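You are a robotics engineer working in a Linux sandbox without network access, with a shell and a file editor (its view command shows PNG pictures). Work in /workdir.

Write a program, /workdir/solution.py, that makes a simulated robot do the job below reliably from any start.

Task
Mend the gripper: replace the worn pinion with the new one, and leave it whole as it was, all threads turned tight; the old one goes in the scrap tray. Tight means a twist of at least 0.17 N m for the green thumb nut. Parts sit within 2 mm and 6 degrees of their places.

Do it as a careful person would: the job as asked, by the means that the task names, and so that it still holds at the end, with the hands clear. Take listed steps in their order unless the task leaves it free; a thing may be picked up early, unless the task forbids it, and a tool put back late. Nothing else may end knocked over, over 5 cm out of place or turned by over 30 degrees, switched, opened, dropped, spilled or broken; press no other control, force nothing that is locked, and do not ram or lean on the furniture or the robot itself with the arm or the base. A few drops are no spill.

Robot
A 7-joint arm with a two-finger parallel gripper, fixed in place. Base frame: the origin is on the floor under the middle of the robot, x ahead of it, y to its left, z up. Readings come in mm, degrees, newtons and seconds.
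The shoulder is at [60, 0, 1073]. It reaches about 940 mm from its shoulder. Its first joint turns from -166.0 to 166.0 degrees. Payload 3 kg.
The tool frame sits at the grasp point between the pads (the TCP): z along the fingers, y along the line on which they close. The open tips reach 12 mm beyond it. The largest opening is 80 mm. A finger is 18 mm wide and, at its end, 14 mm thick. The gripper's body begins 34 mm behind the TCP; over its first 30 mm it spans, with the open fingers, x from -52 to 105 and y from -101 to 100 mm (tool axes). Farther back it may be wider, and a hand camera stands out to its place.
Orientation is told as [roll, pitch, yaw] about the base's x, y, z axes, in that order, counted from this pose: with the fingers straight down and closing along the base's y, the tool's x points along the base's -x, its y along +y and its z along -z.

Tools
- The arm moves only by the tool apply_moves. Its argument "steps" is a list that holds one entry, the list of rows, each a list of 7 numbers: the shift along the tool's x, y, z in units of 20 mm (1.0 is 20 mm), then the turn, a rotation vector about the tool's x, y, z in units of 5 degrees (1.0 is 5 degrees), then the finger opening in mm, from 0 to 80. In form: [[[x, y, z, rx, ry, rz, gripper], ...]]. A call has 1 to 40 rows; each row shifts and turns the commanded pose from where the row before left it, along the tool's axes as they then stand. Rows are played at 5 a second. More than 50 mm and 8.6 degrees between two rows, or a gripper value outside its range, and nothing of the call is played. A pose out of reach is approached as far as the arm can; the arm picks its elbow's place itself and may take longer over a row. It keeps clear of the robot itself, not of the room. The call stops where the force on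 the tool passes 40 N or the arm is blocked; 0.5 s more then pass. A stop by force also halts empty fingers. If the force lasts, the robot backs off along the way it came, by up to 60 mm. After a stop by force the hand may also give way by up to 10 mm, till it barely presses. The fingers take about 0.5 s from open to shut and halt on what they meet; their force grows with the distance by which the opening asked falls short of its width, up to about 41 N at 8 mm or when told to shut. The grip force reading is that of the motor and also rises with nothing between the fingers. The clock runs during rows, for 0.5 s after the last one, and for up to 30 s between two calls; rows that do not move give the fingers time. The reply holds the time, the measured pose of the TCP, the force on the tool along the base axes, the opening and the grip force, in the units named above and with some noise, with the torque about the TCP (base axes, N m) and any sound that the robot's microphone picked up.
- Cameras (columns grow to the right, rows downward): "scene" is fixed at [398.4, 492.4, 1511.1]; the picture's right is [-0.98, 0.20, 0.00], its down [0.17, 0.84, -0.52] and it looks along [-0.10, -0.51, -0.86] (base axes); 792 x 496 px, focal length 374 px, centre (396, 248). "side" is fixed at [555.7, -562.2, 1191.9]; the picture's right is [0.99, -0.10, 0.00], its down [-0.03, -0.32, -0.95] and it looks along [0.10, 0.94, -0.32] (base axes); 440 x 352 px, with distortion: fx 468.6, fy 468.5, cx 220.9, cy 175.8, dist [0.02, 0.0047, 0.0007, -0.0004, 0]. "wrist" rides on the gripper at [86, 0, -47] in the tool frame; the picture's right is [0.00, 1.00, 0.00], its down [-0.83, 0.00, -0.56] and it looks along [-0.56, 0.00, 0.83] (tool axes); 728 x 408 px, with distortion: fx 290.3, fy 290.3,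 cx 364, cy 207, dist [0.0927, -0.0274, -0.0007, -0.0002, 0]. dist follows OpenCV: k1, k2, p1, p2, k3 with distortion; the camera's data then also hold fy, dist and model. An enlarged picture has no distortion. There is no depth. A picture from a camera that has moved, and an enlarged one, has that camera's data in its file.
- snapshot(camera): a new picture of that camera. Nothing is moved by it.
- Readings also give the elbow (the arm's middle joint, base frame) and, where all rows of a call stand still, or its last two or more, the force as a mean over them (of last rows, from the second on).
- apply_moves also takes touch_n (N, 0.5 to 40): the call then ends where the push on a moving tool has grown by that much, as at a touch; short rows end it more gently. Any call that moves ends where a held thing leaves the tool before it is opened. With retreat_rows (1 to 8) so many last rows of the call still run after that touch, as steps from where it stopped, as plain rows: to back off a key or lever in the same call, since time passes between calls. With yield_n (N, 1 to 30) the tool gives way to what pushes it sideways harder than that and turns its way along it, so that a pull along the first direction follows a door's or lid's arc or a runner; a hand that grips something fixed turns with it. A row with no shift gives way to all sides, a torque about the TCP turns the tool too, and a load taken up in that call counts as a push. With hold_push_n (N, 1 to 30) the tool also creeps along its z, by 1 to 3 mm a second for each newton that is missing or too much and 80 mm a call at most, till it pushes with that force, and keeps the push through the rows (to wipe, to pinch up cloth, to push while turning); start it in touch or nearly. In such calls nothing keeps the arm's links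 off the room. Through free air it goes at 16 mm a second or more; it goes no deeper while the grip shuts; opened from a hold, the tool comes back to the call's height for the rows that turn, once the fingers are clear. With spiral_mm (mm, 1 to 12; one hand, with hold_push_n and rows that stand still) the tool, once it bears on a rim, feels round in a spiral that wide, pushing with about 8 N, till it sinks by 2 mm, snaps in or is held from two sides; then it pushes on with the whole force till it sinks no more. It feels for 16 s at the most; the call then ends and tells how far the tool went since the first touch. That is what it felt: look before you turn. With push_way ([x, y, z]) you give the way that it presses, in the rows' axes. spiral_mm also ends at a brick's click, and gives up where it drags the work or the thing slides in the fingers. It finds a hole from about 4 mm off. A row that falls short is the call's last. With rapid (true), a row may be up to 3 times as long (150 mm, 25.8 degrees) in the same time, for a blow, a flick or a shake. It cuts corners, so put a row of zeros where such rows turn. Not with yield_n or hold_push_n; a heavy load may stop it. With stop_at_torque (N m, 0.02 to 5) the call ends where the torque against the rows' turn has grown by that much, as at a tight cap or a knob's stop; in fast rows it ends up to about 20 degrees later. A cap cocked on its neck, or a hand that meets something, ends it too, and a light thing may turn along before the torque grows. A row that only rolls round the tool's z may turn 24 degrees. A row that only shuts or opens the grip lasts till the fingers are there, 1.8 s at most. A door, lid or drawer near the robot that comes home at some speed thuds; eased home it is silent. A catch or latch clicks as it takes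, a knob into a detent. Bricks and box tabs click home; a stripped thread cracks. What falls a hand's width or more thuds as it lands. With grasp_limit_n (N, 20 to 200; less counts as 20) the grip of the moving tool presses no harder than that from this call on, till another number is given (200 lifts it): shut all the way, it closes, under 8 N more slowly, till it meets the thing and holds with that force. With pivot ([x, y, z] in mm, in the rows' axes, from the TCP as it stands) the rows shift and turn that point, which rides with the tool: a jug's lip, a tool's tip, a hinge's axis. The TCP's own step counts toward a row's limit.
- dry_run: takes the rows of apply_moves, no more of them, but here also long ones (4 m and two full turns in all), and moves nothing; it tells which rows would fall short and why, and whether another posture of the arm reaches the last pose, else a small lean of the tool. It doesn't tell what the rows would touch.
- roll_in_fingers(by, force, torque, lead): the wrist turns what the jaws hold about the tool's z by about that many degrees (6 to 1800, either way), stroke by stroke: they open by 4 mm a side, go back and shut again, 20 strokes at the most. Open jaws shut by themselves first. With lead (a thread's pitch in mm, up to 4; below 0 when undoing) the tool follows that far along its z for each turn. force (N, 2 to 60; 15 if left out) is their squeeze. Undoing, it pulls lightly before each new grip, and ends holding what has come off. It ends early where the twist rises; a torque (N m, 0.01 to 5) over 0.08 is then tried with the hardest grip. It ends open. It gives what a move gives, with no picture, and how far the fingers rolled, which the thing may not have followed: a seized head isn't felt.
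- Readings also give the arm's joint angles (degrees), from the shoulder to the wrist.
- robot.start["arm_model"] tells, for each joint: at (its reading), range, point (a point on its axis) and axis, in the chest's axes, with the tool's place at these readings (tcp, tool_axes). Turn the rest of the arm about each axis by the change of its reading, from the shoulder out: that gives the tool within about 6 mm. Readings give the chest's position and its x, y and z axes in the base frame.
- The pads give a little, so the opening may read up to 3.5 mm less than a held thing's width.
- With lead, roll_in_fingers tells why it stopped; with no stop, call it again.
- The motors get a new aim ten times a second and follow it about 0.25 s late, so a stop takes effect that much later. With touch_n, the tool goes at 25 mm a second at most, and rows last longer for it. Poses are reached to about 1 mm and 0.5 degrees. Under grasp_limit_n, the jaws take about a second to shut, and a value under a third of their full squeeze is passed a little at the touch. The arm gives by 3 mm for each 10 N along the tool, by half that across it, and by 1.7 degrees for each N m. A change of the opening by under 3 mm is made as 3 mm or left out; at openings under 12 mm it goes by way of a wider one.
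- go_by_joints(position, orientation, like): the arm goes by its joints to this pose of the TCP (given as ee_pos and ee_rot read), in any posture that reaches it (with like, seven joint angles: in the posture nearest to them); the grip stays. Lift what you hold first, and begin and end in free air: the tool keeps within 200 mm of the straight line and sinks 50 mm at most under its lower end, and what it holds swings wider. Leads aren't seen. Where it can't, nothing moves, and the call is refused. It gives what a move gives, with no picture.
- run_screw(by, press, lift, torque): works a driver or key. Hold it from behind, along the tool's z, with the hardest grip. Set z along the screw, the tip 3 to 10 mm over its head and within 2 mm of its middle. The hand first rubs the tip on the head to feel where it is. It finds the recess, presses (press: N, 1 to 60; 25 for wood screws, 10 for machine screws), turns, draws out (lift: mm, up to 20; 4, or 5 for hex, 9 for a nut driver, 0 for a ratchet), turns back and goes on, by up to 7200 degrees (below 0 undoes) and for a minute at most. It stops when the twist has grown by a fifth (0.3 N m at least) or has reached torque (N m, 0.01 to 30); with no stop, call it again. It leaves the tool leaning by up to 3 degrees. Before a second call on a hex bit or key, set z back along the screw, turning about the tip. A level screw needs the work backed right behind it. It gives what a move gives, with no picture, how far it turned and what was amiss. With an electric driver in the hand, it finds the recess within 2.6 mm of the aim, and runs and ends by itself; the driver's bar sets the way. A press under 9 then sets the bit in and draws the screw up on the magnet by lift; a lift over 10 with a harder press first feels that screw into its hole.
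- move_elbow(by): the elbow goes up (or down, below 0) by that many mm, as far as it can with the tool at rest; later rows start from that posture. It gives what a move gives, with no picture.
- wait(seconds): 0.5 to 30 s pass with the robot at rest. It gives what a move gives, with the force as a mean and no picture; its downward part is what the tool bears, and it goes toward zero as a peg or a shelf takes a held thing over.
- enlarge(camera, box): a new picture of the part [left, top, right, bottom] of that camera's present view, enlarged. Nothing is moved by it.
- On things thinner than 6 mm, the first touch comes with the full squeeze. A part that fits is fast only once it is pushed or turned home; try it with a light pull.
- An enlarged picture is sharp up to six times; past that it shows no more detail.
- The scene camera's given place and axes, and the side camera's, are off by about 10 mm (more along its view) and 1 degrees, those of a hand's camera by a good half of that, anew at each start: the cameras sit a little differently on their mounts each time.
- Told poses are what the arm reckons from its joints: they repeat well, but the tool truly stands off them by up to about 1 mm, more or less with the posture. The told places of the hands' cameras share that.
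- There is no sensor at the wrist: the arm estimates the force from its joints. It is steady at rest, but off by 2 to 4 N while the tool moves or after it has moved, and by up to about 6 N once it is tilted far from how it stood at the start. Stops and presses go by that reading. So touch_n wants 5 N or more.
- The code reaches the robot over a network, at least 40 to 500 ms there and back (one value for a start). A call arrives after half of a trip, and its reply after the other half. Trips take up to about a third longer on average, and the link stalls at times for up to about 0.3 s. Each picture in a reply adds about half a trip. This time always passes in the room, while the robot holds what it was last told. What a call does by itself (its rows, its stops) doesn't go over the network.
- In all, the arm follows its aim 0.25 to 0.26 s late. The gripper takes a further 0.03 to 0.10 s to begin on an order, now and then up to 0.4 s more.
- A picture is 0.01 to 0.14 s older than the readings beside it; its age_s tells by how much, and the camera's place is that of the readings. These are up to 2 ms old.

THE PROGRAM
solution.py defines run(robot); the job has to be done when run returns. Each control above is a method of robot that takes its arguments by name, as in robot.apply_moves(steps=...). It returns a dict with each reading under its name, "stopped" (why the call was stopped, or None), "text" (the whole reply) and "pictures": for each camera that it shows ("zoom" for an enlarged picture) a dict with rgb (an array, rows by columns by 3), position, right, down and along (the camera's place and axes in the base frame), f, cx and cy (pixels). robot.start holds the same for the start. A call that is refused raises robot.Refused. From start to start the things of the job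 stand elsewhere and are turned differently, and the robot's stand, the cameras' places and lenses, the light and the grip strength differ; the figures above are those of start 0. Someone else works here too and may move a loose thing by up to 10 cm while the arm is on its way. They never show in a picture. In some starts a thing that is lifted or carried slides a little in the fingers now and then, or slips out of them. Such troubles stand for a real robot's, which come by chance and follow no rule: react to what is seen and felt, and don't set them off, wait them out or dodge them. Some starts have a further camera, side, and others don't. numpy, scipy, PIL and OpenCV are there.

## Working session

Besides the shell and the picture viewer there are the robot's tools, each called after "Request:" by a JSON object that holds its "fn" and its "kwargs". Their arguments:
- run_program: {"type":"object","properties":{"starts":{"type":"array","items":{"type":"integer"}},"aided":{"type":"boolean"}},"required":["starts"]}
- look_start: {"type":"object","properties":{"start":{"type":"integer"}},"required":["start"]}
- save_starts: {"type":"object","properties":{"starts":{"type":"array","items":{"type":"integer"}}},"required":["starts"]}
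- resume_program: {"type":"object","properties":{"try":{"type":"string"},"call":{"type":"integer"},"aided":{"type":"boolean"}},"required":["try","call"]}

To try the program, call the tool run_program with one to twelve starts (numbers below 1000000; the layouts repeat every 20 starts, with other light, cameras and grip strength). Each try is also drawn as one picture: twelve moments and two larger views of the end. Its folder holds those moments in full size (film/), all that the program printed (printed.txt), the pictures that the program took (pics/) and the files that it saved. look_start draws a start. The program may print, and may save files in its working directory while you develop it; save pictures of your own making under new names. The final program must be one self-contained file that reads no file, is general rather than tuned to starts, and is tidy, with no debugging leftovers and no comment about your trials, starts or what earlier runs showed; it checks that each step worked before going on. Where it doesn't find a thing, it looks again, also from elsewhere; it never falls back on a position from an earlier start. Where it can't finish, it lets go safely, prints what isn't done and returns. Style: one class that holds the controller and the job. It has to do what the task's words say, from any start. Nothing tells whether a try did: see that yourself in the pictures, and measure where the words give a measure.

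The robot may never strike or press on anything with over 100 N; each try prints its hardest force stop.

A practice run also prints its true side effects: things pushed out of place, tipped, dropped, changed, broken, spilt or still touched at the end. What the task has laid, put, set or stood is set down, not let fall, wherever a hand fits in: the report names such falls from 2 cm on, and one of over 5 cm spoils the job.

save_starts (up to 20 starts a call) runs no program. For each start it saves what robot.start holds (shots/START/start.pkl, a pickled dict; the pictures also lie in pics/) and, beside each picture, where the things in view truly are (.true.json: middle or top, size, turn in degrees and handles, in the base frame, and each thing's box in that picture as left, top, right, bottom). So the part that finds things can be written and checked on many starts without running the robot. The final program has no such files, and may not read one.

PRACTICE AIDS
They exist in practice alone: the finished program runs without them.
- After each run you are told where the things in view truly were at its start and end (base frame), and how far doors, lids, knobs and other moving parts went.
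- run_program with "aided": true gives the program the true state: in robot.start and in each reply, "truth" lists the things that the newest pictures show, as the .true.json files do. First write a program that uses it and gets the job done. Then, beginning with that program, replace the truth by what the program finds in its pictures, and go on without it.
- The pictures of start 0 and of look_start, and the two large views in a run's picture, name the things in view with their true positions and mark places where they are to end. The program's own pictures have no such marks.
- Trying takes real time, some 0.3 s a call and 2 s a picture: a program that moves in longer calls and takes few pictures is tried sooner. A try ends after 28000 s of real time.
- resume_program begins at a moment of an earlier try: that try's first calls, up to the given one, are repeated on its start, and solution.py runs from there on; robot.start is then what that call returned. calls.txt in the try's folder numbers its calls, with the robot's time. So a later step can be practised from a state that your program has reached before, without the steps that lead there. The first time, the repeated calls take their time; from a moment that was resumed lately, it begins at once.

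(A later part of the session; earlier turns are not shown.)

```bash
cd /workdir && sed -n 400,800p main.py
```

```text
        """The pixels that show neither the unit nor the fingers nor what they hold."""
        solids = self.finger_solids(view, 3) + self.solids(part for part in self.parts if part.mounted)
        if self.held:
            solids.append((self.held.cloud @ self.held.hand_axes.T + self.held.hand_place) @ view.tool.T + view.tcp)
        return cv2.dilate(np.uint8(self.covered(view, solids)), np.ones((5, 5))) == 0

    @staticmethod
    def tint(view):
        """Redness, blueness and lightness of each pixel, as logarithms."""
        red, green, blue = cv2.split(np.log(cv2.GaussianBlur(np.float32(view.rgb), (0, 0), .8) + 6))
        return np.dstack([red - green, blue - green, (red + green + blue) / 3])

    def mask(self, view, colour):
        """The pixels of a colour. All but green are judged against the table's colour."""
        if colour == 'green':
            red, green, blue = cv2.split(cv2.GaussianBlur(np.float32(view.rgb), (0, 0), .8))
            return green - 1.1 * np.maximum(red, blue) > 5
        red, blue, light = cv2.split(self.tint(view) - self.table_colour)
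        shade = np.minimum(light, 0)
        return {'table': (abs(red + .03 * shade) < .1) & (blue < .13) & (blue > .55 * shade - .3) & (light > -1.4),
                'white': (abs(red + .08) < .2) & (blue > .15) & (light > -.9),
                'black': (abs(red) < .3) & (blue > -.15) & (light < -1.1),
                'brass': (red > 0) & (red < .4) & (blue < .55 * shade - .45),
                'brown': (red > .15) & (red < .6) & (blue > -1.3) & (light < -.5),
                'red': (red > .8) & (blue > -1.)}[colour]

    def edges(self, view, part, place, axes):
        """Samples of the edges that the part shows in this view: those of its face, and its outline."""
        solids, samples = [solid @ axes.T + place for solid in part.solids], [part.face]
        bare = ~self.covered(view, solids + self.finger_solids(view, 1))
        for solid, placed in zip(part.solids, solids):
            order = cv2.convexHull(np.float32(self.project(view, placed)), None, True, False)[:, 0]
            line = solid[np.r_[order, order[0]]]
            run = np.r_[0, np.cumsum(np.linalg.norm(np.diff(line, axis=0), axis=1))]
            marks = np.arange(0, run[-1], np.sqrt(part.radius) / 2.5)
            rim = outline(np.transpose([np.interp(marks, run, values) for values in line.T]),
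                          (view.position - place) @ axes)
            samples.append(rim[self.sample(view, bare, (rim[None, :, :3] - rim[:, 3:]) @ axes.T + place)[0] > .9])
        return np.vstack(samples)

    def match(self, view, part, place, axes, freedoms, band=1.):
        """Move a part's edges to where the picture shows them. Returns place, axes and a score.

        freedoms lists (shift, turn, count): a step for each mm of band, and how many of them to try
        each way. The search is repeated with ever narrower bands.
        """
        steps = np.array([np.r_[shift, spin] for shift, spin, _ in freedoms])
        counts = [count for *_, count in freedoms]
        image = np.sqrt(np.float32(view.rgb) + 4)
        scale = view.focal / ((place - view.position) @ view.axes[2])
        while band > .03:
            edges, width = self.edges(view, part, place, axes), max(band, .15, .9 / scale)
            smooth = cv2.GaussianBlur(image, (0, 0), max(.6, .45 * width * scale))
            moves = band * np.array(list(product(*(range(-n, n + 1) for n in counts)))) @ steps
            places = place + moves[:, :3]
            turns = Rotation.from_rotvec(moves[:, 3:], degrees=True).as_matrix() @ axes
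            outside, inside, deeper = (
                self.sample(view, smooth, (edges[:, :3] + k * width * edges[:, 3:]) @ turns.transpose(0, 2, 1)
                            + places[:, None]) for k in (-1, 1, 3))
            across, within = (np.tanh(np.linalg.norm(d, axis=-1) / 2) for d in (outside - inside, inside - deeper))
            scores = (across - within / 2).mean(1)
            best = scores.argmax()
            place, axes, band, counts = places[best], turns[best], band / 2, [2] * len(counts)
        return place, axes, scores[best]

    @staticmethod
    def shifts(ways, count):
        return [(way, 0 * Z, count) for way in ways]

    @staticmethod
    def twist(part, axis, degrees, band=1.):
        """The freedom of a part to turn about this axis by so much each way; a round one needs none."""
        step = np.degrees(1 / part.radius)
        return [(0 * Z, axis * step, int(min(degrees, part.period / 2) / step / band) + 1)] if part.period else []

    def shows(self, view, part, place, axes):
        """The share of the part's pixels that have its colour."""
        pixels = self.covered(view, [solid @ axes.T + place for solid in part.solids])
        return (self.mask(view, part.colour) & pixels).sum() / max(pixels.sum(), 1)

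    # ---- Finding the unit

    def green_spots(self, view):
        """Middle and radius of each green spot that lies whole in the picture."""
        _, _, stats, middles = cv2.connectedComponentsWithStats(np.uint8(self.mask(view, 'green')))
        size = np.array(view.rgb.shape[1::-1])
        return [(middle, np.sqrt(stat[4] / np.pi)) for stat, middle in zip(stats[1:], middles[1:])
                if stat[4] > 25 and (stat[:2] > 1).all() and (stat[:2] + stat[2:4] < size - 1).all()]

    def nut_pair(self, views):
        """Two green things of a nut's size that stand level and as far apart as the studs, or None."""
        sights = [[(view, self.ray(view, middle), radius) for middle, radius in self.green_spots(view)]
                  for view in views]
        things = []
        for these, those in combinations(sights, 2):
            for pair in product(these, those):
                (first, one, _), (second, other, _) = pair
                if one @ other > .99:
                    continue
                ranges = np.linalg.lstsq(np.c_[one, -other], second.position - first.position, rcond=None)[0]
                ends = first.position + ranges[0] * one, second.position + ranges[1] * other
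                radii = np.array([radius * r * (way @ view.axes[2]) ** 1.5 / view.focal
                                  for (view, way, radius), r in zip(pair, ranges)])
                miss = np.linalg.norm(ends[0] - ends[1])
                if miss < 12 and (abs(radii - 12.5) < 4).all():
                    things.append((np.mean(ends, 0), miss / 3 + abs(radii - 12.5).sum()))
        best, lowest_cost = None, np.inf
        for (one, flaw), (other, more) in combinations(things, 2):
            errors = abs(np.linalg.norm(one - other) - 2 * STUD), abs(one[2] - other[2])
            if max(errors) < 9 and sum(errors) + flaw + more < lowest_cost:
                best, lowest_cost = (one, other), sum(errors) + flaw + more
        return best

    def set_frame(self, top, yaw):
        """Place the unit by the point between the tops of its nuts."""
        outward = heading(top - SHOULDER)
        self.yaw = outward + wrap(yaw - outward, 180)
        self.origin, self.axes = top - self.nuts[0].seat[2] * Z, turn(self.yaw)
        for part in self.parts:
            if part.mounted:
                part.place, part.axes = self.world(part.seat), self.axes

    def over(self, local, yaw=0.):
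        return np.r_[self.world(local), 0, 0, self.yaw + yaw]

    def find_unit(self):
        """Look round from high up till the nuts are seen from two places, then from over them."""
        level, first = SHOULDER[2] + 60, heading(self.pose[:3] - SHOULDER)
        self.move(at_height(self.pose, level), 80)
        views = []
        for radius, aside in product((430, 540), (0, 20, -20, 40, -40, 60, -60, 80, -80)):
            if abs(first + aside) > 75:
                continue
            self.move(np.r_[at_height(SHOULDER + turn(first + aside) @ X * radius, level), 0, -8, first + aside])
            views.append(self.look())
            pair = self.nut_pair(views)
            if pair is None:
                continue
            self.set_frame(np.mean(pair, 0) + 4 * Z, heading(pair[1] - pair[0]))
            self.take_overviews()
            closer = self.nut_pair(self.overviews)
            if closer is not None:
                self.set_frame(np.mean(closer, 0) + 4 * Z, heading(closer[1] - closer[0]))
                return
            views = []
            self.move(at_height(self.pose, level))
        raise RuntimeError('the gripper to be mended was not found')

    def take_overviews(self):
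        self.overviews = []
        for x, y in ((0, -170), (-130, 0), (0, 170)):
            pose = self.within_reach(self.over([x, y, 370]))
            if pose is not None:
                self.travel(pose, None if self.held else 80)
                self.overviews.append(self.look())

    def adjust(self, sightings, heights_known):
        """Fit the camera's mount and the unit's place to where the nuts were seen."""
        top = self.world(self.nuts[0].seat * Z)

        def errors(guess):
            self.mount = guess[:6]
            self.set_frame(guess[6:9], guess[9])
            misses = [(self.project(self.aim(s.view), self.world(s.local)) - s.pixel) * s.mm for s in sightings]
            return np.r_[np.ravel(misses), guess[:3] * .02, guess[3:6] * .3, (guess[8] - top[2]) * 20 * heights_known]
        fit = least_squares(errors, np.r_[self.mount, top, self.yaw], loss='soft_l1', f_scale=.4)
        return np.median(abs(errors(fit.x)[:2 * len(sightings)]))

    def calibrate(self):
        """Measure the camera's mount and the unit's place: by sight from all round, the height by touch."""
        sightings = []
        for yaw, ahead, aside, z in ((0, 10, 80, 230), (0, 10, -80, 230), (0, 0, 0, 185), (-60, 20, 0, 195),
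                                     (40, 30, 0, 270), (90, 30, 70, 215), (90, 30, -70, 215), (150, 10, 0, 215),
                                     (90, 20, 0, 180)):
            pose = self.within_reach(self.over(turn(yaw) @ [ahead, aside, z], yaw))
            if pose is None:
                continue
            self.travel(pose)
            view = self.look(self.world([0, 0, 105]), 75)
            spots = self.green_spots(view)
            for nut in self.nuts:
                local = nut.seat - 4.5 * Z
                mm = (self.world(local) - view.position) @ view.axes[2] / view.focal
                near = [middle for middle, radius in spots if 9 < radius * mm < 19
                        and np.linalg.norm(middle - self.project(view, self.world(local))) * mm < 35]
                if len(near) == 1:
                    sightings.append(Record(view=view, nut=nut, local=local, pixel=near[0], mm=mm))
        if len(sightings) < 8:
            raise RuntimeError('the nuts were not seen well enough')
        self.adjust(sightings, False)
        top = self.world(self.bridge.seat)[2] + TIP
        self.travel(self.over(self.bridge.seat + (TIP + 35) * Z, 90), 0)
        if self.feel(top - 20, 1.5, 6):
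            raise RuntimeError('the bridge was not felt where it was seen')
        self.origin[2] += self.measured()[2] - top
        self.move(at_height(self.pose, self.pose[2] + 30))
        for _ in range(2):
            self.adjust(sightings, True)
            for s in sightings:
                place, _, s.score = self.match(s.view, s.nut, s.nut.place, self.axes, self.shifts([X, Y], 4))
                s.local, s.pixel = s.nut.seat, self.project(s.view, place)
        sightings = [s for s in sightings if s.score > .3]
        if len(sightings) < 8 or self.adjust(sightings, True) > .6:
            raise RuntimeError('the sightings of the nuts do not agree')

    # ---- Finding what is on the table

    def chart(self):
        """Map the bare table, the tray and what else stands about, from the overviews."""
        places = self.map_places(0)
        views = [self.aim(view) for view in self.overviews]
        if self.table_colour is None:
            round_unit = self.world(np.vstack([circle(radius, 90) for radius in range(90, 200, 10)]))
            before = round_unit[self.local(round_unit)[:, 0] < 40][None]
            self.table_colour = np.median(np.hstack([self.sample(v, self.tint(v), before) for v in views])[0], 0)
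        free, seen = np.zeros((2, CELLS, CELLS), bool)
        for view in views:
            unhidden = self.unhidden(view)
            free |= self.sample(view, unhidden & self.mask(view, 'table'), places) > .5
            seen |= self.sample(view, unhidden & (cv2.dilate(np.uint8(self.mask(view, 'red')), np.ones((7, 7))) == 0),
                                places) > .9
        self.free = self.largest(cv2.morphologyEx(np.uint8(free), cv2.MORPH_OPEN, np.ones((3, 3))))
        beside_unit = self.footprint(self.world(corners((-70, 70, -80, 80, 0, 0))))
        blocked = seen & ~self.free & ~beside_unit & np.logical_or.accumulate(self.free)
        self.blocked = cv2.morphologyEx(np.uint8(blocked), cv2.MORPH_OPEN, np.ones((4, 4))) > 0
        self.find_tray(views)
        for part in self.parts:
            if part.place is not None:
                self.note(part, part.place, part.axes)

    @staticmethod
    def largest(cells):
        count, labels, stats, _ = cv2.connectedComponentsWithStats(np.uint8(cells), connectivity=4)
        return labels == 1 + stats[1:, 4].argmax() if count > 1 else labels > 0

    def find_tray(self, views):
        """The tray covers the cells that look red both at its rim and at its foot."""
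        red = np.zeros((CELLS, CELLS), bool)
        for view in views:
            mask = self.mask(view, 'red')
            red |= np.all([self.sample(view, mask, self.map_places(z)) > .5 for z in (4, TRAY_HEIGHT)], 0)
        beside_table = cv2.distanceTransform(np.uint8(~self.free), cv2.DIST_L2, 3) * CELL < 60
        red = self.largest(red & beside_table)
        if red.sum() * CELL ** 2 < 2000:
            return False
        self.tray = self.footprint(self.map_places(0)[red])
        return True

    def note(self, part, place, axes):
        """Enter a part on the map."""
        part.place, part.axes = place, axes
        self.blocked &= cv2.dilate(np.uint8(self.footprint(part.cloud @ axes.T + place)), np.ones((13, 13))) == 0

    def candidates(self, part):
        """Places on the table where the overviews show a patch of the part's colour and size."""
        places, votes = self.map_places(part.height / 2), np.zeros((CELLS, CELLS), np.float32)
        reach = np.hypot(*np.mgrid[-45:46, -45:46]) * CELL
        core, ring = reach < min(part.radius, 12) - 2, abs(reach - part.radius - 16) < 4
        for view in self.overviews:
            patches = self.sample(view, self.mask(view, part.colour) & self.unhidden(view), places)
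            votes += np.maximum(cv2.filter2D(patches, -1, core / core.sum() - 2 * ring / ring.sum()), 0)
        votes *= (1 - cv2.filter2D(np.float32(self.blocked), -1, ring / ring.sum())) ** 2
        votes[cv2.distanceTransform(np.uint8(~(self.free | self.tray)), cv2.DIST_L2, 3) * CELL > 35] = 0
        votes *= np.clip(2.2 - np.linalg.norm(places - self.origin, axis=-1) / 250, .3, 1)
        found = []
        while votes.max() > .3 and len(found) < 5:
            place = places[np.unravel_index(votes.argmax(), votes.shape)]
            votes[np.linalg.norm(places - place, axis=-1) < part.radius + 14] = 0
            if not any(other is not part and other.place is not None and other.colour == part.colour
                       and np.linalg.norm((other.place - place)[:2]) < 12 for other in self.parts):
                found.append(place)
        return found

    def look_down(self, target, radius, distance, without=None, yaw=None, slant=14):
        """Look at a place from about this slant and yaw, as far as reach and surroundings allow."""
        opening = self.opening if self.held else 50
        relief, body, options = self.relief(without) + self.origin[2], self.body(opening), []
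        rim = circle(min(radius, 16), 8, 1) + target
        for way, (lean, more), farther in product(self.yaws(target), ((0, 0), (0, 10), (20, -14), (-15, 16)),
                                                  (0, 40, 90)):
            eye = target + (distance + farther) * turn(way, -slant - more) @ Z
            sight = np.linspace(rim, eye[None].repeat(8, 0), 40)[3:]
            hidden = (relief[self.cell(sight)] > sight[..., 2]).any(0).mean()
            off = abs(way - self.pose[5]) / 8 if yaw is None else abs(wrap(way - yaw)) / 2
            options.append(Record(cost=more + 2 * abs(lean) + farther / 2 + off + 200 * hidden, body=body,
                                  pose=np.r_[eye - turn(way, lean) @ FINGERS_DOWN @ self.eye, 0, lean, way]))
        best = self.best_option(options, self.heights(), MARGINS[-1])
        if best is None:
            return None
        self.travel(best.pose, opening)
        return self.look(target, radius)

    def inspect(self, part, place, axes):
        """Whether a close look finds the part upright near this place; if so, it is noted."""
        across = heading(axes[:, 1]) if part is self.bridge else None
        view = self.look_down(place, part.radius + 20, 135 + part.radius, part, across)
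        if view is None:
            return False
        freedoms = self.shifts([X, Y], 6) + self.twist(part, Z, 15, 1.5)
        place, axes, score = self.match(view, part, place, axes, freedoms, 1.5)
        if score < .25 or self.shows(view, part, place, axes) < .5:
            return False
        self.note(part, place, axes)
        return True

    def evidence(self, view, part, target):
        """A coarse picture of how much each pixel speaks for the part, or against it."""
        twins = [solid @ other.axes.T + other.place for other in self.parts for solid in other.solids
                 if other is not part and other.place is not None and other.colour == part.colour]
        votes = (2. * self.mask(view, part.colour) - 1) * np.where(self.unhidden(view), 1, .5)
        votes[self.covered(view, twins + self.finger_solids(view, 1))] = -.2
        shrink = min((target - view.position) @ view.axes[2] / view.focal * 7 / np.sqrt(part.radius), 1)
        votes = cv2.resize(np.float32(votes), None, fx=shrink, fy=shrink, interpolation=cv2.INTER_AREA)
        return Record(votes=votes - .5 * cv2.GaussianBlur(votes, (0, 0), 8), position=view.position, axes=view.axes,
                      focal=view.focal * shrink, centre=(view.centre + .5) * shrink - .5)

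    def overlap(self, sight, solids):
        """The votes under these solids: their sum, and how many they are."""
        hulls = [self.project(sight, solid) for solid in solids]
        low = np.maximum(np.vstack(hulls).min(0), 0).astype(int)
        high = np.maximum(np.vstack(hulls).max(0) + 2, 0).astype(int)
        votes = sight.votes[low[1]:high[1], low[0]:high[0]]
        votes = votes[paint(votes.shape, [hull - low for hull in hulls])] if votes.size else votes
        return votes.sum(), votes.size

    def fit_shape(self, sights, part, middle):
        """Place and axes of the part, in any attitude near this middle, that suit these sights best; and a score."""
        floor = np.maximum(cv2.erode(np.minimum(self.relief(part), 58) * ~self.blocked, np.ones((5, 5))), 0)
        corner_points = np.vstack(part.solids)

        def placed(guess):
            axes = Rotation.from_euler('ZYZ', guess[3:], degrees=True).as_matrix()
            return middle + guess[:3] + axes[:, 2] * part.height / 2, axes

        def tally(guess):
            place, axes = placed(guess)
            solids = [solid @ axes.T + place for solid in part.solids]
            points = corner_points @ axes.T + place
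            sunk = max((floor[self.cell(points)] + self.origin[2] - points[:, 2]).max() - .5, 0)
            votes, count = np.sum([self.overlap(sight, solids) for sight in sights], 0)
            return votes - 25 * len(sights) * sunk, count
        reach = 4 + part.radius / 2
        fit = differential_evolution(lambda guess: -tally(guess)[0],
                                     [(-reach, reach)] * 3 + [(-200, 200), (-10, 190), (-100, 100)],
                                     strategy='randtobest1bin', maxiter=120, recombination=.9, seed=0, polish=False)
        return *placed(fit.x), -fit.fun / max(tally(fit.x)[1], 1)

    def survey(self, part, target, spread):
        """Look from several sides for the part, in any attitude and within spread mm of the target.

        Returns whether it was found; if so, it is noted.
        """
        sights, outward, radius = [], heading(target - SHOULDER), spread + part.radius
        for aside, slant in ((0, 14), (-90, 36), (0, 36), (90, 36), (180, 36)):
            view = self.look_down(target, radius, 125 + radius, part, outward + aside, slant)
            if view is not None:
                sights.append(self.evidence(view, part, target))
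        grid = lattice(at_height(target - spread, self.origin[2] + 4), at_height(target + spread, target[2] + 25), 3)
        grid = grid.reshape(len(grid), -1, 3)
        votes = sum(self.sample(sight, cv2.GaussianBlur(sight.votes, (0, 0), 6), grid) for sight in sights)
        if len(sights) < 3 or votes.max() < 0:
            return False
        middle = grid[np.unravel_index(votes.argmax(), votes.shape)]
        if spread > 2 * part.radius + 20:
            return self.survey(part, middle, 20)
        place, axes, score = self.fit_shape(sights, part, middle)
        if score < .15:
            return False
        axes = max(axes, axes @ turn(180), key=lambda way: way[:, 0] @ part.axes[:, 0])
        self.note(part, place, axes)
        floor = self.origin[2] + TRAY_FLOOR * self.tray[self.cell(place)]
        if tilt(axes) < 12 and abs(place[2] - floor - part.height) < 3:
            self.inspect(part, at_height(place, floor + part.height), turn(heading(axes[:, 0])))
        return True

    def locate(self, part):
        """Find a loose part: where it was last, else anywhere on the table, else on or close by the unit."""
        if part.place is not None and (self.survey(part, part.place - part.axes[:, 2] * part.height / 2, 25)
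                                       if tilt(part.axes) else self.inspect(part, part.place, part.axes)):
            return
        for _ in range(2):
            part.place = None
            self.take_overviews()
            self.chart()
            if any(self.survey(part, place, 20) for place in self.candidates(part)):
                return
            if self.survey(part, self.world(80 * Z), 90):
                return
        raise RuntimeError('it was not found')

    def look_at_seat(self, part):
        """See and note whether the part is on its shaft or studs. Returns how far it is off its seat."""
        seat = self.world(part.seat)
        for ahead, yaw in ((0, 0), (10, 30)):
            self.travel(self.over(at_height(part.seat + ahead * X, 150 + part.radius / 2), yaw), 50)
            view = self.look(seat - 5 * Z, part.radius + 12)
            freedoms = self.shifts([Z], 9) + self.shifts([self.axes[:, 1]], 1) + self.twist(part, Z, 13)
            place, axes, score = self.match(view, part, seat + 6 * Z, self.axes, freedoms)
            part.mounted = score > .2 and self.shows(view, part, place, axes) > .5
            if part.mounted:
                part.place, part.axes = at_height(seat, max(place[2], seat[2])), axes
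```

```bash
cd /workdir && sed -n 800,1200p main.py
```

```text
                part.place, part.axes = at_height(seat, max(place[2], seat[2])), axes
                return abs(place[2] - seat[2])
        part.place = None
        return np.inf

    def jaw_places(self):
        """Where the tops of the unit's two jaws are along their travel."""
        self.travel(self.over([10, 0, 185]), 50)
        view = self.look(self.world(JAW_TOP * Z), 40)
        return np.array([self.local(self.match(view, JAW, self.world([0, y, JAW_TOP]), self.axes,
                                               self.shifts([self.axes[:, 1]], 12), .5)[0])[1] for y in JAW_PLACES])

    # ---- Handling

    def take(self, part, grip):
        """Shut the fingers on a part that is known to be between them. Returns whether they hold it."""
        site, _, part.span = grip
        self.grip(0)
        if abs(self.reply['grip_width'] - part.span) > 3:
            self.grip(min(max(self.reply['grip_width'], part.span) + 12, 80))
            return False
        pose = self.measured()
        back = tool_axes(pose).T
        part.hand_axes = back @ part.axes
        part.hand_place = back @ (part.place - pose[:3]) * [1, 0, 1] - site * part.hand_axes[1, 2] * Y
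        part.place, part.mounted, self.held = None, False, part
        return True

    def carried(self, pose):
        """Place and axes of the held part with the hand at this pose."""
        axes = tool_axes(pose)
        return pose[:3] + axes @ self.held.hand_place, axes @ self.held.hand_axes

    def check_hold(self):
        """Look how the held part has slid or turned in the fingers. Returns whether it was made out."""
        part = self.held
        view = self.look(self.carried(self.pose)[0] - 6 * Z, min(part.radius, 25) + 10)
        across = view.tool.T[:2] if part is self.bridge else view.tool.T[1:2]
        freedoms = self.shifts([Z], 7) + self.shifts(across, 1) + self.twist(part, Z, 12)
        place, axes, score = self.match(view, part, view.tcp + view.tool @ part.hand_place - 2 * Z,
                                        view.tool @ part.hand_axes, freedoms)
        if score > .18:
            part.hand_place, part.hand_axes = (place - view.tcp) @ view.tool, view.tool.T @ axes
        return score > .18

    def release(self):
        width, self.held = self.held.span, None
        self.grip(width + 10)

    def grasps(self, part):
        """The ways to take a part where it is. Those that can't set it upright at once cost more."""
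        for grip, yaw in product(part.grips, self.yaws(part.place)):
            site, way, width = grip
            wanted, axis = turn(yaw) @ Y, part.axes @ (Z if way is None else way)
            line = wanted - axis * (axis @ wanted) if way is None else axis * (axis @ wanted)
            if np.linalg.norm(line) < .92 or abs(line[2]) > .35:
                continue
            line, body = line / np.linalg.norm(line), self.body(width + 14)
            for lean in LEANS:
                roll = np.degrees(np.arcsin(line[2] / np.cos(np.radians(lean))))
                angles = np.r_[roll, lean, yaw + wrap(heading(line) - heading(turn(yaw, lean, roll) @ Y))]
                tool = turn(*angles[::-1])
                left = min(tilt(turn(0, other) @ tool.T @ part.axes) for other in LEANS)
                straight = (grip is part.grips[0] and tilt(part.axes) == 0 == lean
                            and (way is None or axis @ line < 0))
                cost = 60 * (not straight) + 3 * left + abs(lean) / 2 + abs(roll) + abs(yaw - self.pose[5]) / 20
                for depth in [part.rise - site] if straight else (0, 3, 6, 8):
                    place = part.place + site * part.axes[:, 2] + depth * tool[:, 2]
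                    yield Record(cost=cost + 2 * depth, pose=np.r_[place, angles], body=body, grip=grip,
                                 straight=straight)

    def best_grasp(self, part, tried):
        """The best grasp whose fingers come down clear of the part and of what it lies on."""
        cloud = part.cloud @ part.axes.T + part.place
        swept = np.vstack([cloud - rise * Z for rise in range(0, 31, 6)])
        floor = self.origin[2] + TRAY_FLOOR * self.tray[self.cell(part.place)]

        def allowed(grasp):
            axes = tool_axes(grasp.pose)
            x, y, z = ((swept - grasp.pose[:3]) @ axes).T
            struck = (abs(x) < 10.5) & (z < TIP + 1) & (z > -40) & ((abs(y) > grasp.grip[2] / 2 + 3) | (z < -31))
            return (not struck.any() and (grasp.body @ axes[2]).min() + grasp.pose[2] > floor + 1
                    and all(np.linalg.norm(grasp.pose - pose) > 12 for pose in tried))
        best = self.best_option(self.grasps(part), self.heights(part), MARGINS[0], allowed)
        if best is None:
            raise RuntimeError('there is no room to take it')
        return best

    def pick(self, part):
        """Take a loose part so that it stands straight in the fingers; till that can be, lay it anew."""
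        tried = []
        for _ in range(10):
            self.locate(part)
            grasp = self.best_grasp(part, tried)
            self.travel(grasp.pose, grasp.grip[2] + 14, stay_high=True)
            if not (self.feel(grasp.pose[2] + 8, 5) and self.feel(grasp.pose[2])):
                tried.append(grasp.pose)
                continue
            if grasp.straight:
                view = self.look(part.place, min(part.radius, 25) + 10)
                place, _, score = self.match(view, part, part.place, part.axes, self.shifts([X, Y], 4))
                if score < .15 or np.linalg.norm(place - part.place) > 3.5:
                    continue
            if not self.take(part, grasp.grip):
                continue
            if grasp.straight:
                return
            self.raise_clear()
            self.lay_aside()
        raise RuntimeError('it could not be taken')

    def raise_clear(self):
        if not self.feel(self.pose[2] + self.held.lift + 3, 3, 15):
            raise RuntimeError('it is stuck')

    def pose_to_put(self, spots, least):
        """The best pose that brings the held part down on one of these (cost, spot), as upright as can be."""
        part, body, options = self.held, self.body(self.opening), []
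        spots = sorted(spots, key=lambda spot: spot[0])[:60]
        for yaw, lean in product(self.yaws(self.origin), LEANS):
            pose = np.r_[0, 0, 0, 0, lean, yaw]
            place, axes = self.carried(pose)
            foot = at_height(place - axes[:, 2] * part.height / 2, (body @ tool_axes(pose)[2]).min())
            awkward = max(abs(wrap(heading(axes[:, 0]) - self.yaw)) - 40, 0) * (part is self.bridge)
            cost = 4 * tilt(axes) + awkward / 2 + abs(yaw - self.pose[5]) / 20
            options += [Record(cost=cost + more, pose=pose + np.r_[spot - foot, 0, 0, 0], body=body)
                        for more, spot in spots]
        best = self.best_option(options, self.heights(), least)
        return None if best is None else best.pose

    def put_down(self, pose, early):
        """Lower the held part till it bears, at most so much too early, and let go. Returns whether it did."""
        part, z, doubt = self.held, pose[2], 8
        self.travel(pose, stay_high=True)
        before = self.carried(self.pose)[0][2]
        if tilt(part.hand_axes) > 179 and part is not self.worn and self.check_hold():
            z, doubt = z + before - self.carried(self.pose)[0][2], 0
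        if self.feel(z + 8 + doubt, 5):
            self.feel(z - 5 - doubt, 1.5, 6)
        if not -4 - doubt < self.measured()[2] - z < early + doubt:
            self.move(at_height(self.pose, self.pose[2] + 20))
            return False
        place, axes = self.carried(self.measured())
        self.release()
        if tilt(axes) < 8:
            floor = self.origin[2] + TRAY_FLOOR * self.tray[self.cell(place)]
            place, axes = at_height(place, floor + part.height), turn(heading(axes[:, 0]))
        self.note(part, place, axes)
        return True

    def lay_aside(self):
        """Set the held part down on bare table, near by and with room all round."""
        part = self.held
        for _ in range(3):
            bare = self.free & ~self.tray & (self.relief() == 0)
            room = (cv2.distanceTransform(np.uint8(bare), cv2.DIST_L2, 5) * CELL)[::8, ::8]
            places, roomy = self.map_places(0)[::8, ::8], room > part.radius + 20
            costs = np.linalg.norm(places - self.pose[:3], axis=-1) - 4 * np.minimum(room - part.radius, 50)
            pose = self.pose_to_put(zip(costs[roomy], places[roomy]), MARGINS[-1])
            if pose is not None and self.put_down(pose, 4):
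                return
            self.take_overviews()
            self.chart()
        raise RuntimeError('no place was found to lay it down')

    def look_at_tray(self):
        for _ in range(3):
            if self.tray.any():
                view = self.look_down(self.map_places(TRAY_HEIGHT)[self.tray].mean(0), 110, 220)
                area = self.tray.sum()
                if view is not None and self.find_tray([view]) and self.tray.sum() > .7 * area:
                    return
            self.take_overviews()
            self.chart()
        raise RuntimeError('the scrap tray was not found')

    def scrap(self):
        """Set the worn pinion down in the tray, and see that it lies there."""
        for _ in range(5):
            self.look_at_tray()
            depth = cv2.distanceTransform(np.uint8(self.tray), cv2.DIST_L2, 5) * CELL
            if self.held is None:
                if self.worn.place is not None and depth[self.cell(self.worn.place)] > 12:
                    return
                self.pick(self.worn)
                continue
            places, inside = self.map_places(TRAY_FLOOR)[::3, ::3], depth[::3, ::3] > 24
            pose = self.pose_to_put(zip(-2 * depth[::3, ::3][inside], places[inside]), MARGINS[0])
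            if pose is not None:
                self.put_down(pose, 12)
        raise RuntimeError('it could not be put in the tray')

    # ---- The job

    def stroke_ends(self, nut):
        return heading(self.world(nut.seat) - SHOULDER) + np.array(YAW_RANGE) + [1, -1]

    def reach_in(self, pose, opening):
        """Bring the open fingers down round something on the unit."""
        self.travel(pose, opening, stay_high=True)
        if not (self.feel(pose[2] + 6, 5, 9) and self.feel(pose[2], 2, 9)):
            raise RuntimeError('something is in the way of the fingers')

    def unscrew(self, nut):
        """Undo a nut stroke by stroke, till it comes away with a light pull."""
        start, end = self.stroke_ends(nut)
        rise = PITCH * (end - start) / 360
        self.reach_in(np.r_[nut.place + nut.rise * Z, 0, 0, start], nut.width + 10)
        for _ in range(14):
            self.spin(end, 0)
            z, place = self.pose[2], nut.place + rise * Z
            if self.local(place)[2] - nut.seat[2] > THREAD - 1:
                nut.place = place
                if not self.take(nut, nut.grips[0]):
                    break
                if self.feel(z + 9, 1, 8):
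                    return
            nut.place, nut.mounted, self.held = place, True, None
            self.move(at_height(self.pose, z + rise), nut.width + 10)
            self.spin(start, nut.width + 10)
        raise RuntimeError('it did not come off')

    def lift_off(self, part):
        self.reach_in(np.r_[part.place + part.rise * Z, 0, 0, self.yaw + 90], part.width + 10)
        if not self.take(part, part.grips[0]):
            raise RuntimeError('it is not in its place')
        self.raise_clear()

    def remove(self, part):
        """Take a part off the unit, or up from where it fell, and put it away."""
        if part.mounted:
            (self.unscrew if part.colour == 'green' else self.lift_off)(part)
        elif part is not self.worn:
            self.pick(part)
        (self.scrap if part is self.worn else self.lay_aside)()

    def pose_on_seat(self, yaw):
        """The pose near this yaw that has the held part on its seat."""
        part = self.held
        if part.period:
            axes = self.carried(np.r_[0, 0, 0, 0, 0, yaw])[1]
            yaw += wrap(self.yaw - heading(axes[:, 0]), part.period)
        return np.r_[self.world(part.seat) - self.carried(np.r_[0, 0, 0, 0, 0, yaw])[0], 0, 0, yaw]

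    def thread_on(self, yaw, short=0.):
        """Lower the held part over its shaft or studs, to so far short of its seat."""
        part = self.held
        self.travel(self.pose_on_seat(yaw) + np.r_[0, 0, part.lift + 12, 0, 0, 0], stay_high=True)
        for twist in (0, 1, -1):
            if not self.check_hold():
                raise RuntimeError('it is askew in the fingers')
            pose = self.pose_on_seat(yaw) + np.r_[0, 0, 0, 0, 0, twist * 70 / part.radius]
            goal = pose[2] + short
            self.move(at_height(pose, pose[2] + part.lift + 12), step=10)
            self.feel(pose[2] + part.lift + 3, 4)
            self.feel(goal - 3, 1.5)
            if self.measured()[2] > goal + 1.5:
                self.play([self.pose] * 3, 0, hold_push_n=8, spiral_mm=3)
            if self.measured()[2] > goal + 1.5:
                self.feel(goal - 3, 1.5)
            if self.measured()[2] < goal + 1.5:
                return
            self.move(at_height(self.pose, pose[2] + part.lift + 12), step=5)
        raise RuntimeError('it does not go on')

    def let_go_on_unit(self):
        part = self.held
        part.place, part.axes = self.carried(self.measured())
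        part.mounted = True
        self.release()

    def screw_on(self, nut):
        """Set the held nut on its stud, run it down stroke by stroke and turn it tight."""
        end, start = self.stroke_ends(nut)
        sink = PITCH * (start - end) / 360
        self.thread_on(start, THREAD)
        z = self.pose_on_seat(start)[2] + THREAD - 1
        self.play([at_height(self.pose_on_seat(yaw), z) for yaw in np.linspace(start, end, 37)], 0)
        self.let_go_on_unit()
        strokes = int((THREAD + .2) / sink) + 1
        for stroke in range(1, strokes + 3):
            over = nut.rise + max(THREAD - (stroke + .5) * sink, 0)
            self.move(np.r_[self.world(nut.seat + over * Z), 0, 0, self.pose[5]])
            self.spin(start, nut.width + 10)
            tight = stroke >= strokes and self.tighten(end)
            if stroke < strokes:
                self.spin(end, 0)
            self.grip(nut.width + 10)
            if tight:
                return
        raise RuntimeError('it did not get tight')

    def tighten(self, end):
        """Grip and turn on in small steps. Returns whether the twist was thrice well over the one asked."""
        slack = self.reply['moment'][2]
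        self.grip(0)
        slack, count = (slack + self.reply['moment'][2]) / 2, 0
        while count < 3 and self.pose[5] - 5 > end:
            self.play([self.pose - [0, 0, 0, 0, 0, 5]], 0)
            count += self.reply['moment'][2] - slack > 1.4 * TIGHT
        return count == 3

    def restore_jaws(self):
        """See that the unit's jaws stand as they did at first. One that doesn't is slid back between the fingers."""
        aims = self.jaws.copy()
        for attempt in range(5):
            errors = self.jaw_places() - self.jaws
            side = abs(errors).argmax()
            if abs(errors[side]) < 1:
                return
            aims[side] -= errors[side] * (attempt > 1)
            self.reach_in(self.over([0, aims[side], JAW_TOP + 6]), 26 + 2 * abs(errors[side]))
            self.grip(0)
            self.grip(26)
        raise RuntimeError('the jaws of the gripper do not stand as they did')

    def fit(self, part):
        """Put a part in its place, and see that it is there. One that sits wrongly comes off first."""
        if part.mounted:
            self.remove(part)
        if part is self.new:
            self.restore_jaws()
        self.pick(part)
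        if part.colour == 'green':
            self.screw_on(part)
        else:
            self.thread_on(self.yaw + 90)
            self.let_go_on_unit()
        if self.look_at_seat(part) > 1.6:
            raise RuntimeError('it is not seated')
        if part is self.new:
            self.restore_jaws()

    def free_hand(self):
        """Lay down what the hand holds, or open it and draw it up."""
        if self.held:
            self.raise_clear()
            self.lay_aside()
        self.grip(min(max(self.reply['grip_width'] + 10, 33), 80))
        self.feel(self.pose[2] + 30, 5, 15)

    def persist(self, step, part):
        """Do a step with a part. After a trouble, free the hand, see where the part is and try again."""
        for attempt in range(4):
            try:
                if attempt:
                    self.free_hand()
                    if part.mounted or part.place is None:
                        self.look_at_seat(part)
                return step(part)
            except RuntimeError as trouble:
                print(f'Trouble with the {part.name}: {trouble}.')
        raise RuntimeError(f'the troubles with the {part.name} did not end')

    def mend(self):
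        steps = [(self.remove, part) for part in (*self.nuts, self.bridge, self.collar, self.worn)]
        steps += [(self.fit, part) for part in (self.new, self.collar, self.bridge, *self.nuts)]
        try:
            self.find_unit()
            self.calibrate()
            self.chart()
            for place in self.candidates(self.new)[:1]:
                self.note(self.new, place + self.new.height / 2 * Z, self.axes)
            self.jaws = self.jaw_places()
            while steps:
                self.persist(*steps[0])
                del steps[0]
            self.restore_jaws()
            print('The gripper is mended.')
        except (RuntimeError, self.robot.Refused) as trouble:
            print(f'Stopped: {trouble}.')
            print('Not done:', ', '.join(f'{step.__name__} the {part.name}' for step, part in steps) or 'the last check')
        self.withdraw()

    def withdraw(self):
        try:
            self.free_hand()
            if self.origin is not None:
                self.travel(at_height(self.pose, self.origin[2] + 300) * [1, 1, 1, 0, 0, 1], 80)
        except (RuntimeError, self.robot.Refused) as trouble:
            print(f'The hand could not be drawn clear: {trouble}.')


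def run(robot):
    Mender(robot).mend()
```

```bash
cd /workdir && cat dev.py && cat x3.py && cat mk.sh && cat off2.py && cat t6.py && cat ed.py
```

```text
# ======== development wrapper (not part of the final program)
import pickle, re, time, traceback
def L(*a):
    with open('log.txt', 'a') as f: print(*a, file=f)
def F(x, n=1): return ' '.join(f'{v:.{n}f}' for v in np.ravel(x))
import sys
def who(k=2, n=2):
    f, o = sys._getframe(k), []
    while f and len(o) < n:
        if f.f_code.co_name not in ('play', 'move', '<genexpr>', 'w', 'call', 'look'): o.append(f.f_code.co_name)
        f = f.f_back
    return '<'.join(o)
class Spy:
    def __init__(s, robot): s.r = robot; s.start = robot.start; s.m = None; s.n = 0; s.truth = robot.start.get('truth'); s.t = 0; s.Refused = robot.Refused
    def __getattr__(s, name):
        def call(**kw):
            r = getattr(s.r, name)(**kw); s.n += 1
            if r.get('truth'): s.truth = r['truth']
            if 'ee_pos' in r and name not in ('snapshot', 'enlarge'):
                s.t = r['t']; m = s.m
                p = m.local(np.array(r['ee_pos'])) if m.origin is not None else r['ee_pos']
                extra = ' '.join(l for l in r['text'].split('\n') if not re.match(r'(t|ee_|contact_f|mean f|moment|grip_w|finger_f|joint|elbow|chest)\S*[: ]', l))
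                extra = extra.replace("the force on the tool changed by as much as was asked; the commanded pose now lies on the row's line, as far along as the tool got", 'TOUCH')
                L(f"#{s.n} {r['t']:.0f}s {who()} [{F(p)}] [{F(r['ee_rot'])}] F[{F(r.get('mean force', r['contact_force']))}] Mz{r['moment'][2]} w{r['grip_width']} g{r['finger_force']:.0f} {extra}")
            return r
        return call
class Dev(Mender):
    def __init__(s, robot):
        spy = Spy(robot); spy.m = s; s.metas = []; s.hook = None; s.recent = []
        super().__init__(spy)
    def look(s, target=None, radius=None):
        v = super().look(target, radius); v.n = s.robot.n; v.tag = who(2, 2); v.truth = s.robot.truth
        cv2.imwrite(f'v{v.n:03d}.jpg', v.rgb[..., ::-1], [cv2.IMWRITE_JPEG_QUALITY, 97])
        meta = {k: x for k, x in vars(v).items() if k != 'rgb'}; s.recent.append(v); s.recent = s.recent[-6:]
        meta.update(held=s.held and s.held.name, parts=[(p.name, p.mounted, p.place, p.axes) for p in s.parts])
        meta.update(origin=None if s.origin is None else s.origin.copy(), yaw=s.yaw, mount=s.mount.copy(), table=s.table_colour, target=target)
        with open('views.pkl', 'ab') as f: pickle.dump(meta, f)
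        L(f'#{v.n} look {v.tag}')
        return v
    def match(s, view, model, place, axes, freedoms, band=1.):
        r = super().match(view, model, place, axes, freedoms, band); w = who(2, 1)
        if w != 'calibrate':
            part = [p for p in s.parts if p is model]; t = ''
            if part and view.truth:
                c = r[0] - r[1][:, 2] * part[0].height / 2
                T = min((t for t in view.truth if 'centre' in t), key=lambda t: np.linalg.norm(t['centre'] - c))
                t = f"col {max(s.shows(view, p, r[0], r[1]) for p in part):.2f} err[{F((c - T['centre']) @ s.axes)}] tilt{T['tilt']}" + (f" yawerr {wrap(heading(r[1][:, 0]) - T['yaw'] - 90, part[0].period):.1f}" if part[0].period else '')
            L(f"   match {w} v{view.n} at[{F(s.local(r[0]), 2)}] d[{F((r[0] - place) @ s.axes, 2)}] yaw {wrap(heading(r[1][:, 0]) - s.yaw):.1f} score {r[2]:.2f} {t}")
            im = view.rgb[..., ::-1].copy()
            for q in s.project(view, s.edges(view, model, r[0], r[1])[:, :3] @ r[1].T + r[0]): cv2.circle(im, np.int32(q * 4).tolist(), 6, (255, 0, 255), -1, cv2.LINE_AA, 2)
            cv2.imwrite(f'm{view.n:03d}_{w}.jpg', im)
        return r
    def adjust(s, sightings, known):
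        r = super().adjust(sightings, known); L(f'   adjust n{len(sightings)} med {r:.2f} mount {F(s.mount, 2)} origin {F(s.origin)} yaw {s.yaw:.2f} score {min(getattr(x, "score", 0) for x in sightings):.2f}'); return r
    def evidence(s, view, part, target):
        r = super().evidence(view, part, target); r.view = view; return r
    def fit_shape(s, sights, part, middle):
        t0 = time.process_time(); place, axes, score = r = super().fit_shape(sights, part, middle); c = place - axes[:, 2] * part.height / 2; t = ''
        T = [t for t in s.robot.truth or [] if 'centre' in t and part.name.split()[-1] in t['name']]
        if T: T = min(T, key=lambda t: np.linalg.norm(t['centre'] - c)); t = f"true {T['name']} err[{F((c - T['centre']) @ s.axes)}] tilt{T['tilt']}"
        L(f"   SHAPE {part.name} views {[x.view.n for x in sights]} from[{F(s.local(middle))}] at[{F(s.local(c))}] tilt {tilt(axes):.0f} x[{F(axes[:, 0] @ s.axes, 2)}] score {score:.2f} {t} cpu {time.process_time() - t0:.0f}")
        ims = []
        for x in sights:
            im = x.view.rgb[..., ::-1].copy()
            for q in s.project(x.view, s.edges(x.view, part, place, axes)[len(part.face):, :3] @ axes.T + place): cv2.circle(im, np.int32(q * 4).tolist(), 5, (255, 0, 255), -1, cv2.LINE_AA, 2)
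            ims.append(im[:, 110:618])
        cv2.imwrite(f's{s.robot.n:03d}.jpg', np.hstack(ims)); pickle.dump((s.blocked, s.tray, s.free), open(f's{s.robot.n:03d}.pkl', 'wb'))
        return r
    def best_grasp(s, part, tried):
        t0 = time.process_time(); g = super().best_grasp(part, tried)
        L(f"   GRASP {part.name} [{F(s.local(g.pose[:3]))}] [{F(g.pose[3:])}] grip {g.grip[0]},{g.grip[2]} straight {g.straight} cost {g.cost:.0f} cpu {time.process_time() - t0:.1f}"); return g
    def put_down(s, pose, early):
        L(f"   PUT {s.held.name} [{F(s.local(pose[:3]))}] [{F(pose[3:])}] tilt {tilt(s.carried(pose)[1]):.0f}"); return super().put_down(pose, early)
    def chart(s):
        super().chart(); r = s.relief(); im = np.zeros((CELLS, CELLS, 3), np.uint8); im[s.free] = (60, 120, 60); im[r > 0] = (r[r > 0] * .7 + 55).clip(0, 255)[:, None]; im[s.tray, 2] = 200
        cv2.imwrite(f'map{s.robot.n:03d}.png', im[::-1, ::-1])
    def tell(s):
        if s.robot.truth and s.origin is not None:
            L('   TRUTH', '; '.join(f"{t['name'].split()[-1]} {F(s.local(np.array(t['centre'])))} y{wrap(t['yaw'] - s.yaw + 90):.0f} t{t['tilt']}" for t in s.robot.truth if 'centre' in t and 'USB' not in t['name'] and 'leaf' not in t['name']))
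def stage(name, tell=False):
    def w(s, *a, **k):
        arg = ' '.join(x.name for x in a if hasattr(x, 'name')); L(f'== {name} {arg}')
        try: r = getattr(Mender, name)(s, *a, **k)
        except RuntimeError as x:
            if name in ('remove', 'fit'): L('TROUBLE', name, arg, x)
            raise
        if r is not None: L(f'   {name} ->', re.sub(r'\s+', ' ', str(np.round(r, 2) if isinstance(r, np.ndarray) else [F(s.local(x), 0) for x in r] if isinstance(r, list) else getattr(r, 'over', r)))[:200])
        if tell: s.tell()
        return r
    w.__name__ = name
    if hasattr(Mender, name): setattr(Dev, name, w)
for n in 'calibrate remove fit screw_on pick lay_aside scrap thread_on tighten candidates locate survey restore_jaws free_hand'.split(): stage(n)
for n in 'jaw_places look_at_seat'.split(): stage(n, True)
def run(robot):
    m = Dev(robot)
    if 'prepare' in globals(): prepare(m)
    t0 = time.process_time()
    try: m.mend(); print('END', end=' ')
    except Exception as e:
        L(traceback.format_exc()); print('FAIL', repr(e)[:150], end=' ')
    print(f'calls {m.robot.n} t {m.robot.t:.0f} cpu {time.process_time() - t0:.0f}')


# practice only: let parts fall over the unit, to have states to recover from
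def prepare(m):
    rng = np.random.default_rng(int(abs(m.pose[:3].sum() * 977 + m.lens['rgb'].sum())) % 2 ** 31)
    names = [p.name for p in (*m.nuts, m.bridge, m.collar, m.worn)]
    order = [(n, 'off') for n in names] + [(n, 'on') for n in ('new pinion', 'collar', 'bridge', 'near nut', 'far nut')]
    plan = [c for c in order if rng.random() < .45]; L('PLAN', plan)
    play = m.play
    def dropping(poses, opening, **options):
        key = m.held and (m.held.name, 'on' if (m.held.name, 'seen') in plan else 'off')
        if m.held and not options and key in plan and len(poses) > 2:
            a, b = m.local(m.pose[:3]), m.local(poses[-1][:3])
            way = [t for t in np.linspace(0, 1, 50) if abs((a + t * (b - a))[0]) < 65 and abs((a + t * (b - a))[1]) < 70 and (a + t * (b - a))[2] > 100]
            if way and (np.linalg.norm((b - a)[:2]) > 30 or rng.random() < .25):
                plan.remove(key); t = rng.choice(way); end = poses[-1]; at = m.pose + t * (end - m.pose)
                m.move(at); L('DROP', key, F(m.local(at[:3])))
                on = (end - at) * min(1, 12 / (np.linalg.norm(end - at) + 1e-6))
                play([at + on, at + 2 * on], m.held.span + 6); m.grip(0)
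        return play(poses, opening, **options)
    m.play = dropping
    fit = m.fit
    def fitting(part):
        if (part.name, 'seen') not in plan: plan.append((part.name, 'seen'))
        return fit(part)
    fitting.__name__ = 'fit'; m.fit = fitting
#!/bin/bash
cd /workdir; cat main.py dev.py $@ > solution.py; python -m pyflakes main.py 2>/dev/null; python -c "import solution" && wc -l main.py
import pickle,numpy as np,cv2,glob,importlib,sys
import main
from main import *
def metas(run):
    out={}
    with open(f'{run}/views.pkl','rb') as f:
        while True:
            try: d=pickle.load(f); out[d['n']]=d
            except EOFError: return out
class FakeRobot:
    def __init__(s):
        s.start=pickle.load(open('shots/0/start.pkl','rb'))
def mender(d,cls=None):
    m=(cls or main.Mender)(FakeRobot()); m.origin=d['origin'].copy(); m.yaw=d['yaw']; m.axes=turn(m.yaw); m.mount=d['mount'].copy(); m.table_colour=d['table']; return m
def view(m,run,d):
    v=Record(**d); v.rgb=cv2.imread(f"{run}/v{d['n']:03d}.jpg")[...,::-1].copy(); v.held=None; v.heldname=d['held']; return m.aim(v)
def true_part(v,word,near=None):
    c=[t for t in v.truth if 'centre' in t and word in t['name']]
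    return c[0] if near is None else min(c,key=lambda t:np.linalg.norm(t['centre']-near))
def draw(m,v,pts,scale=2,gam=.5,col=(255,0,255),im=None):
    if im is None: im=cv2.resize((255*(v.rgb[...,::-1]/255.)**gam).astype(np.uint8),None,fx=scale,fy=scale,interpolation=cv2.INTER_CUBIC)
    for q in m.project(v,pts): cv2.circle(im,np.int32(((q+.5)*scale-.5)*4).tolist(),4,col,-1,cv2.LINE_AA,2)
    return im
from off2 import *
import time
run='runs/015_start35'; M=metas(run); m=mender(M[124]); m.set_frame(m.world([0,0,109]),m.yaw)
for p in (*m.nuts,m.bridge): p.mounted=False; p.place=None
vs=[view(m,run,M[n]) for n in (120,122,124)]
for part,t in ((m.bridge,[0,10,90]),(m.new,[-160,-8,11]),(m.nuts[0],[-116,60,6])):
    tg=m.world(t); S=[m.evidence(v,part,tg) for v in vs]; t0=time.time(); pl,ax,sc=m.fit_shape(S,part,tg); print(part.name,m.local(pl-ax[:,2]*part.height/2).round(1),tilt(ax),(ax[:,0]@m.axes).round(2),sc,time.time()-t0)
    m.note(part,pl,ax); m.pose=m.over([0,0,200]); t0=time.time(); g=m.best_grasp(part,[]); print(m.local(g.pose[:3]),g.pose[3:],g.grip,g.cost,time.time()-t0)
import sys
class Ed:
    def __init__(s,f='main.py'): s.f=f; s.t=open(f).read()
    def r(s,a,b):
        assert s.t.count(a)==1,(s.t.count(a),a[:80]); s.t=s.t.replace(a,b)
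    def fn(s,name,new):
        """replace a whole method"""
        import re
        m=re.search(r'^(    @staticmethod\n)?    def '+name+r'\(.*?(?=^    def |^    @|^    # ----|^def |\Z)',s.t,re.S|re.M); assert m,name
        tail=m.group(0)[len(m.group(0).rstrip('\n')):]
        s.t=s.t[:m.start()]+(new.strip('\n')+tail if new.strip() else '')+s.t[m.end():]
    def w(s): open(s.f,'w').write(s.t)
```

```bash
cd /workdir && ./mk.sh
```

```text
1184 main.py
```

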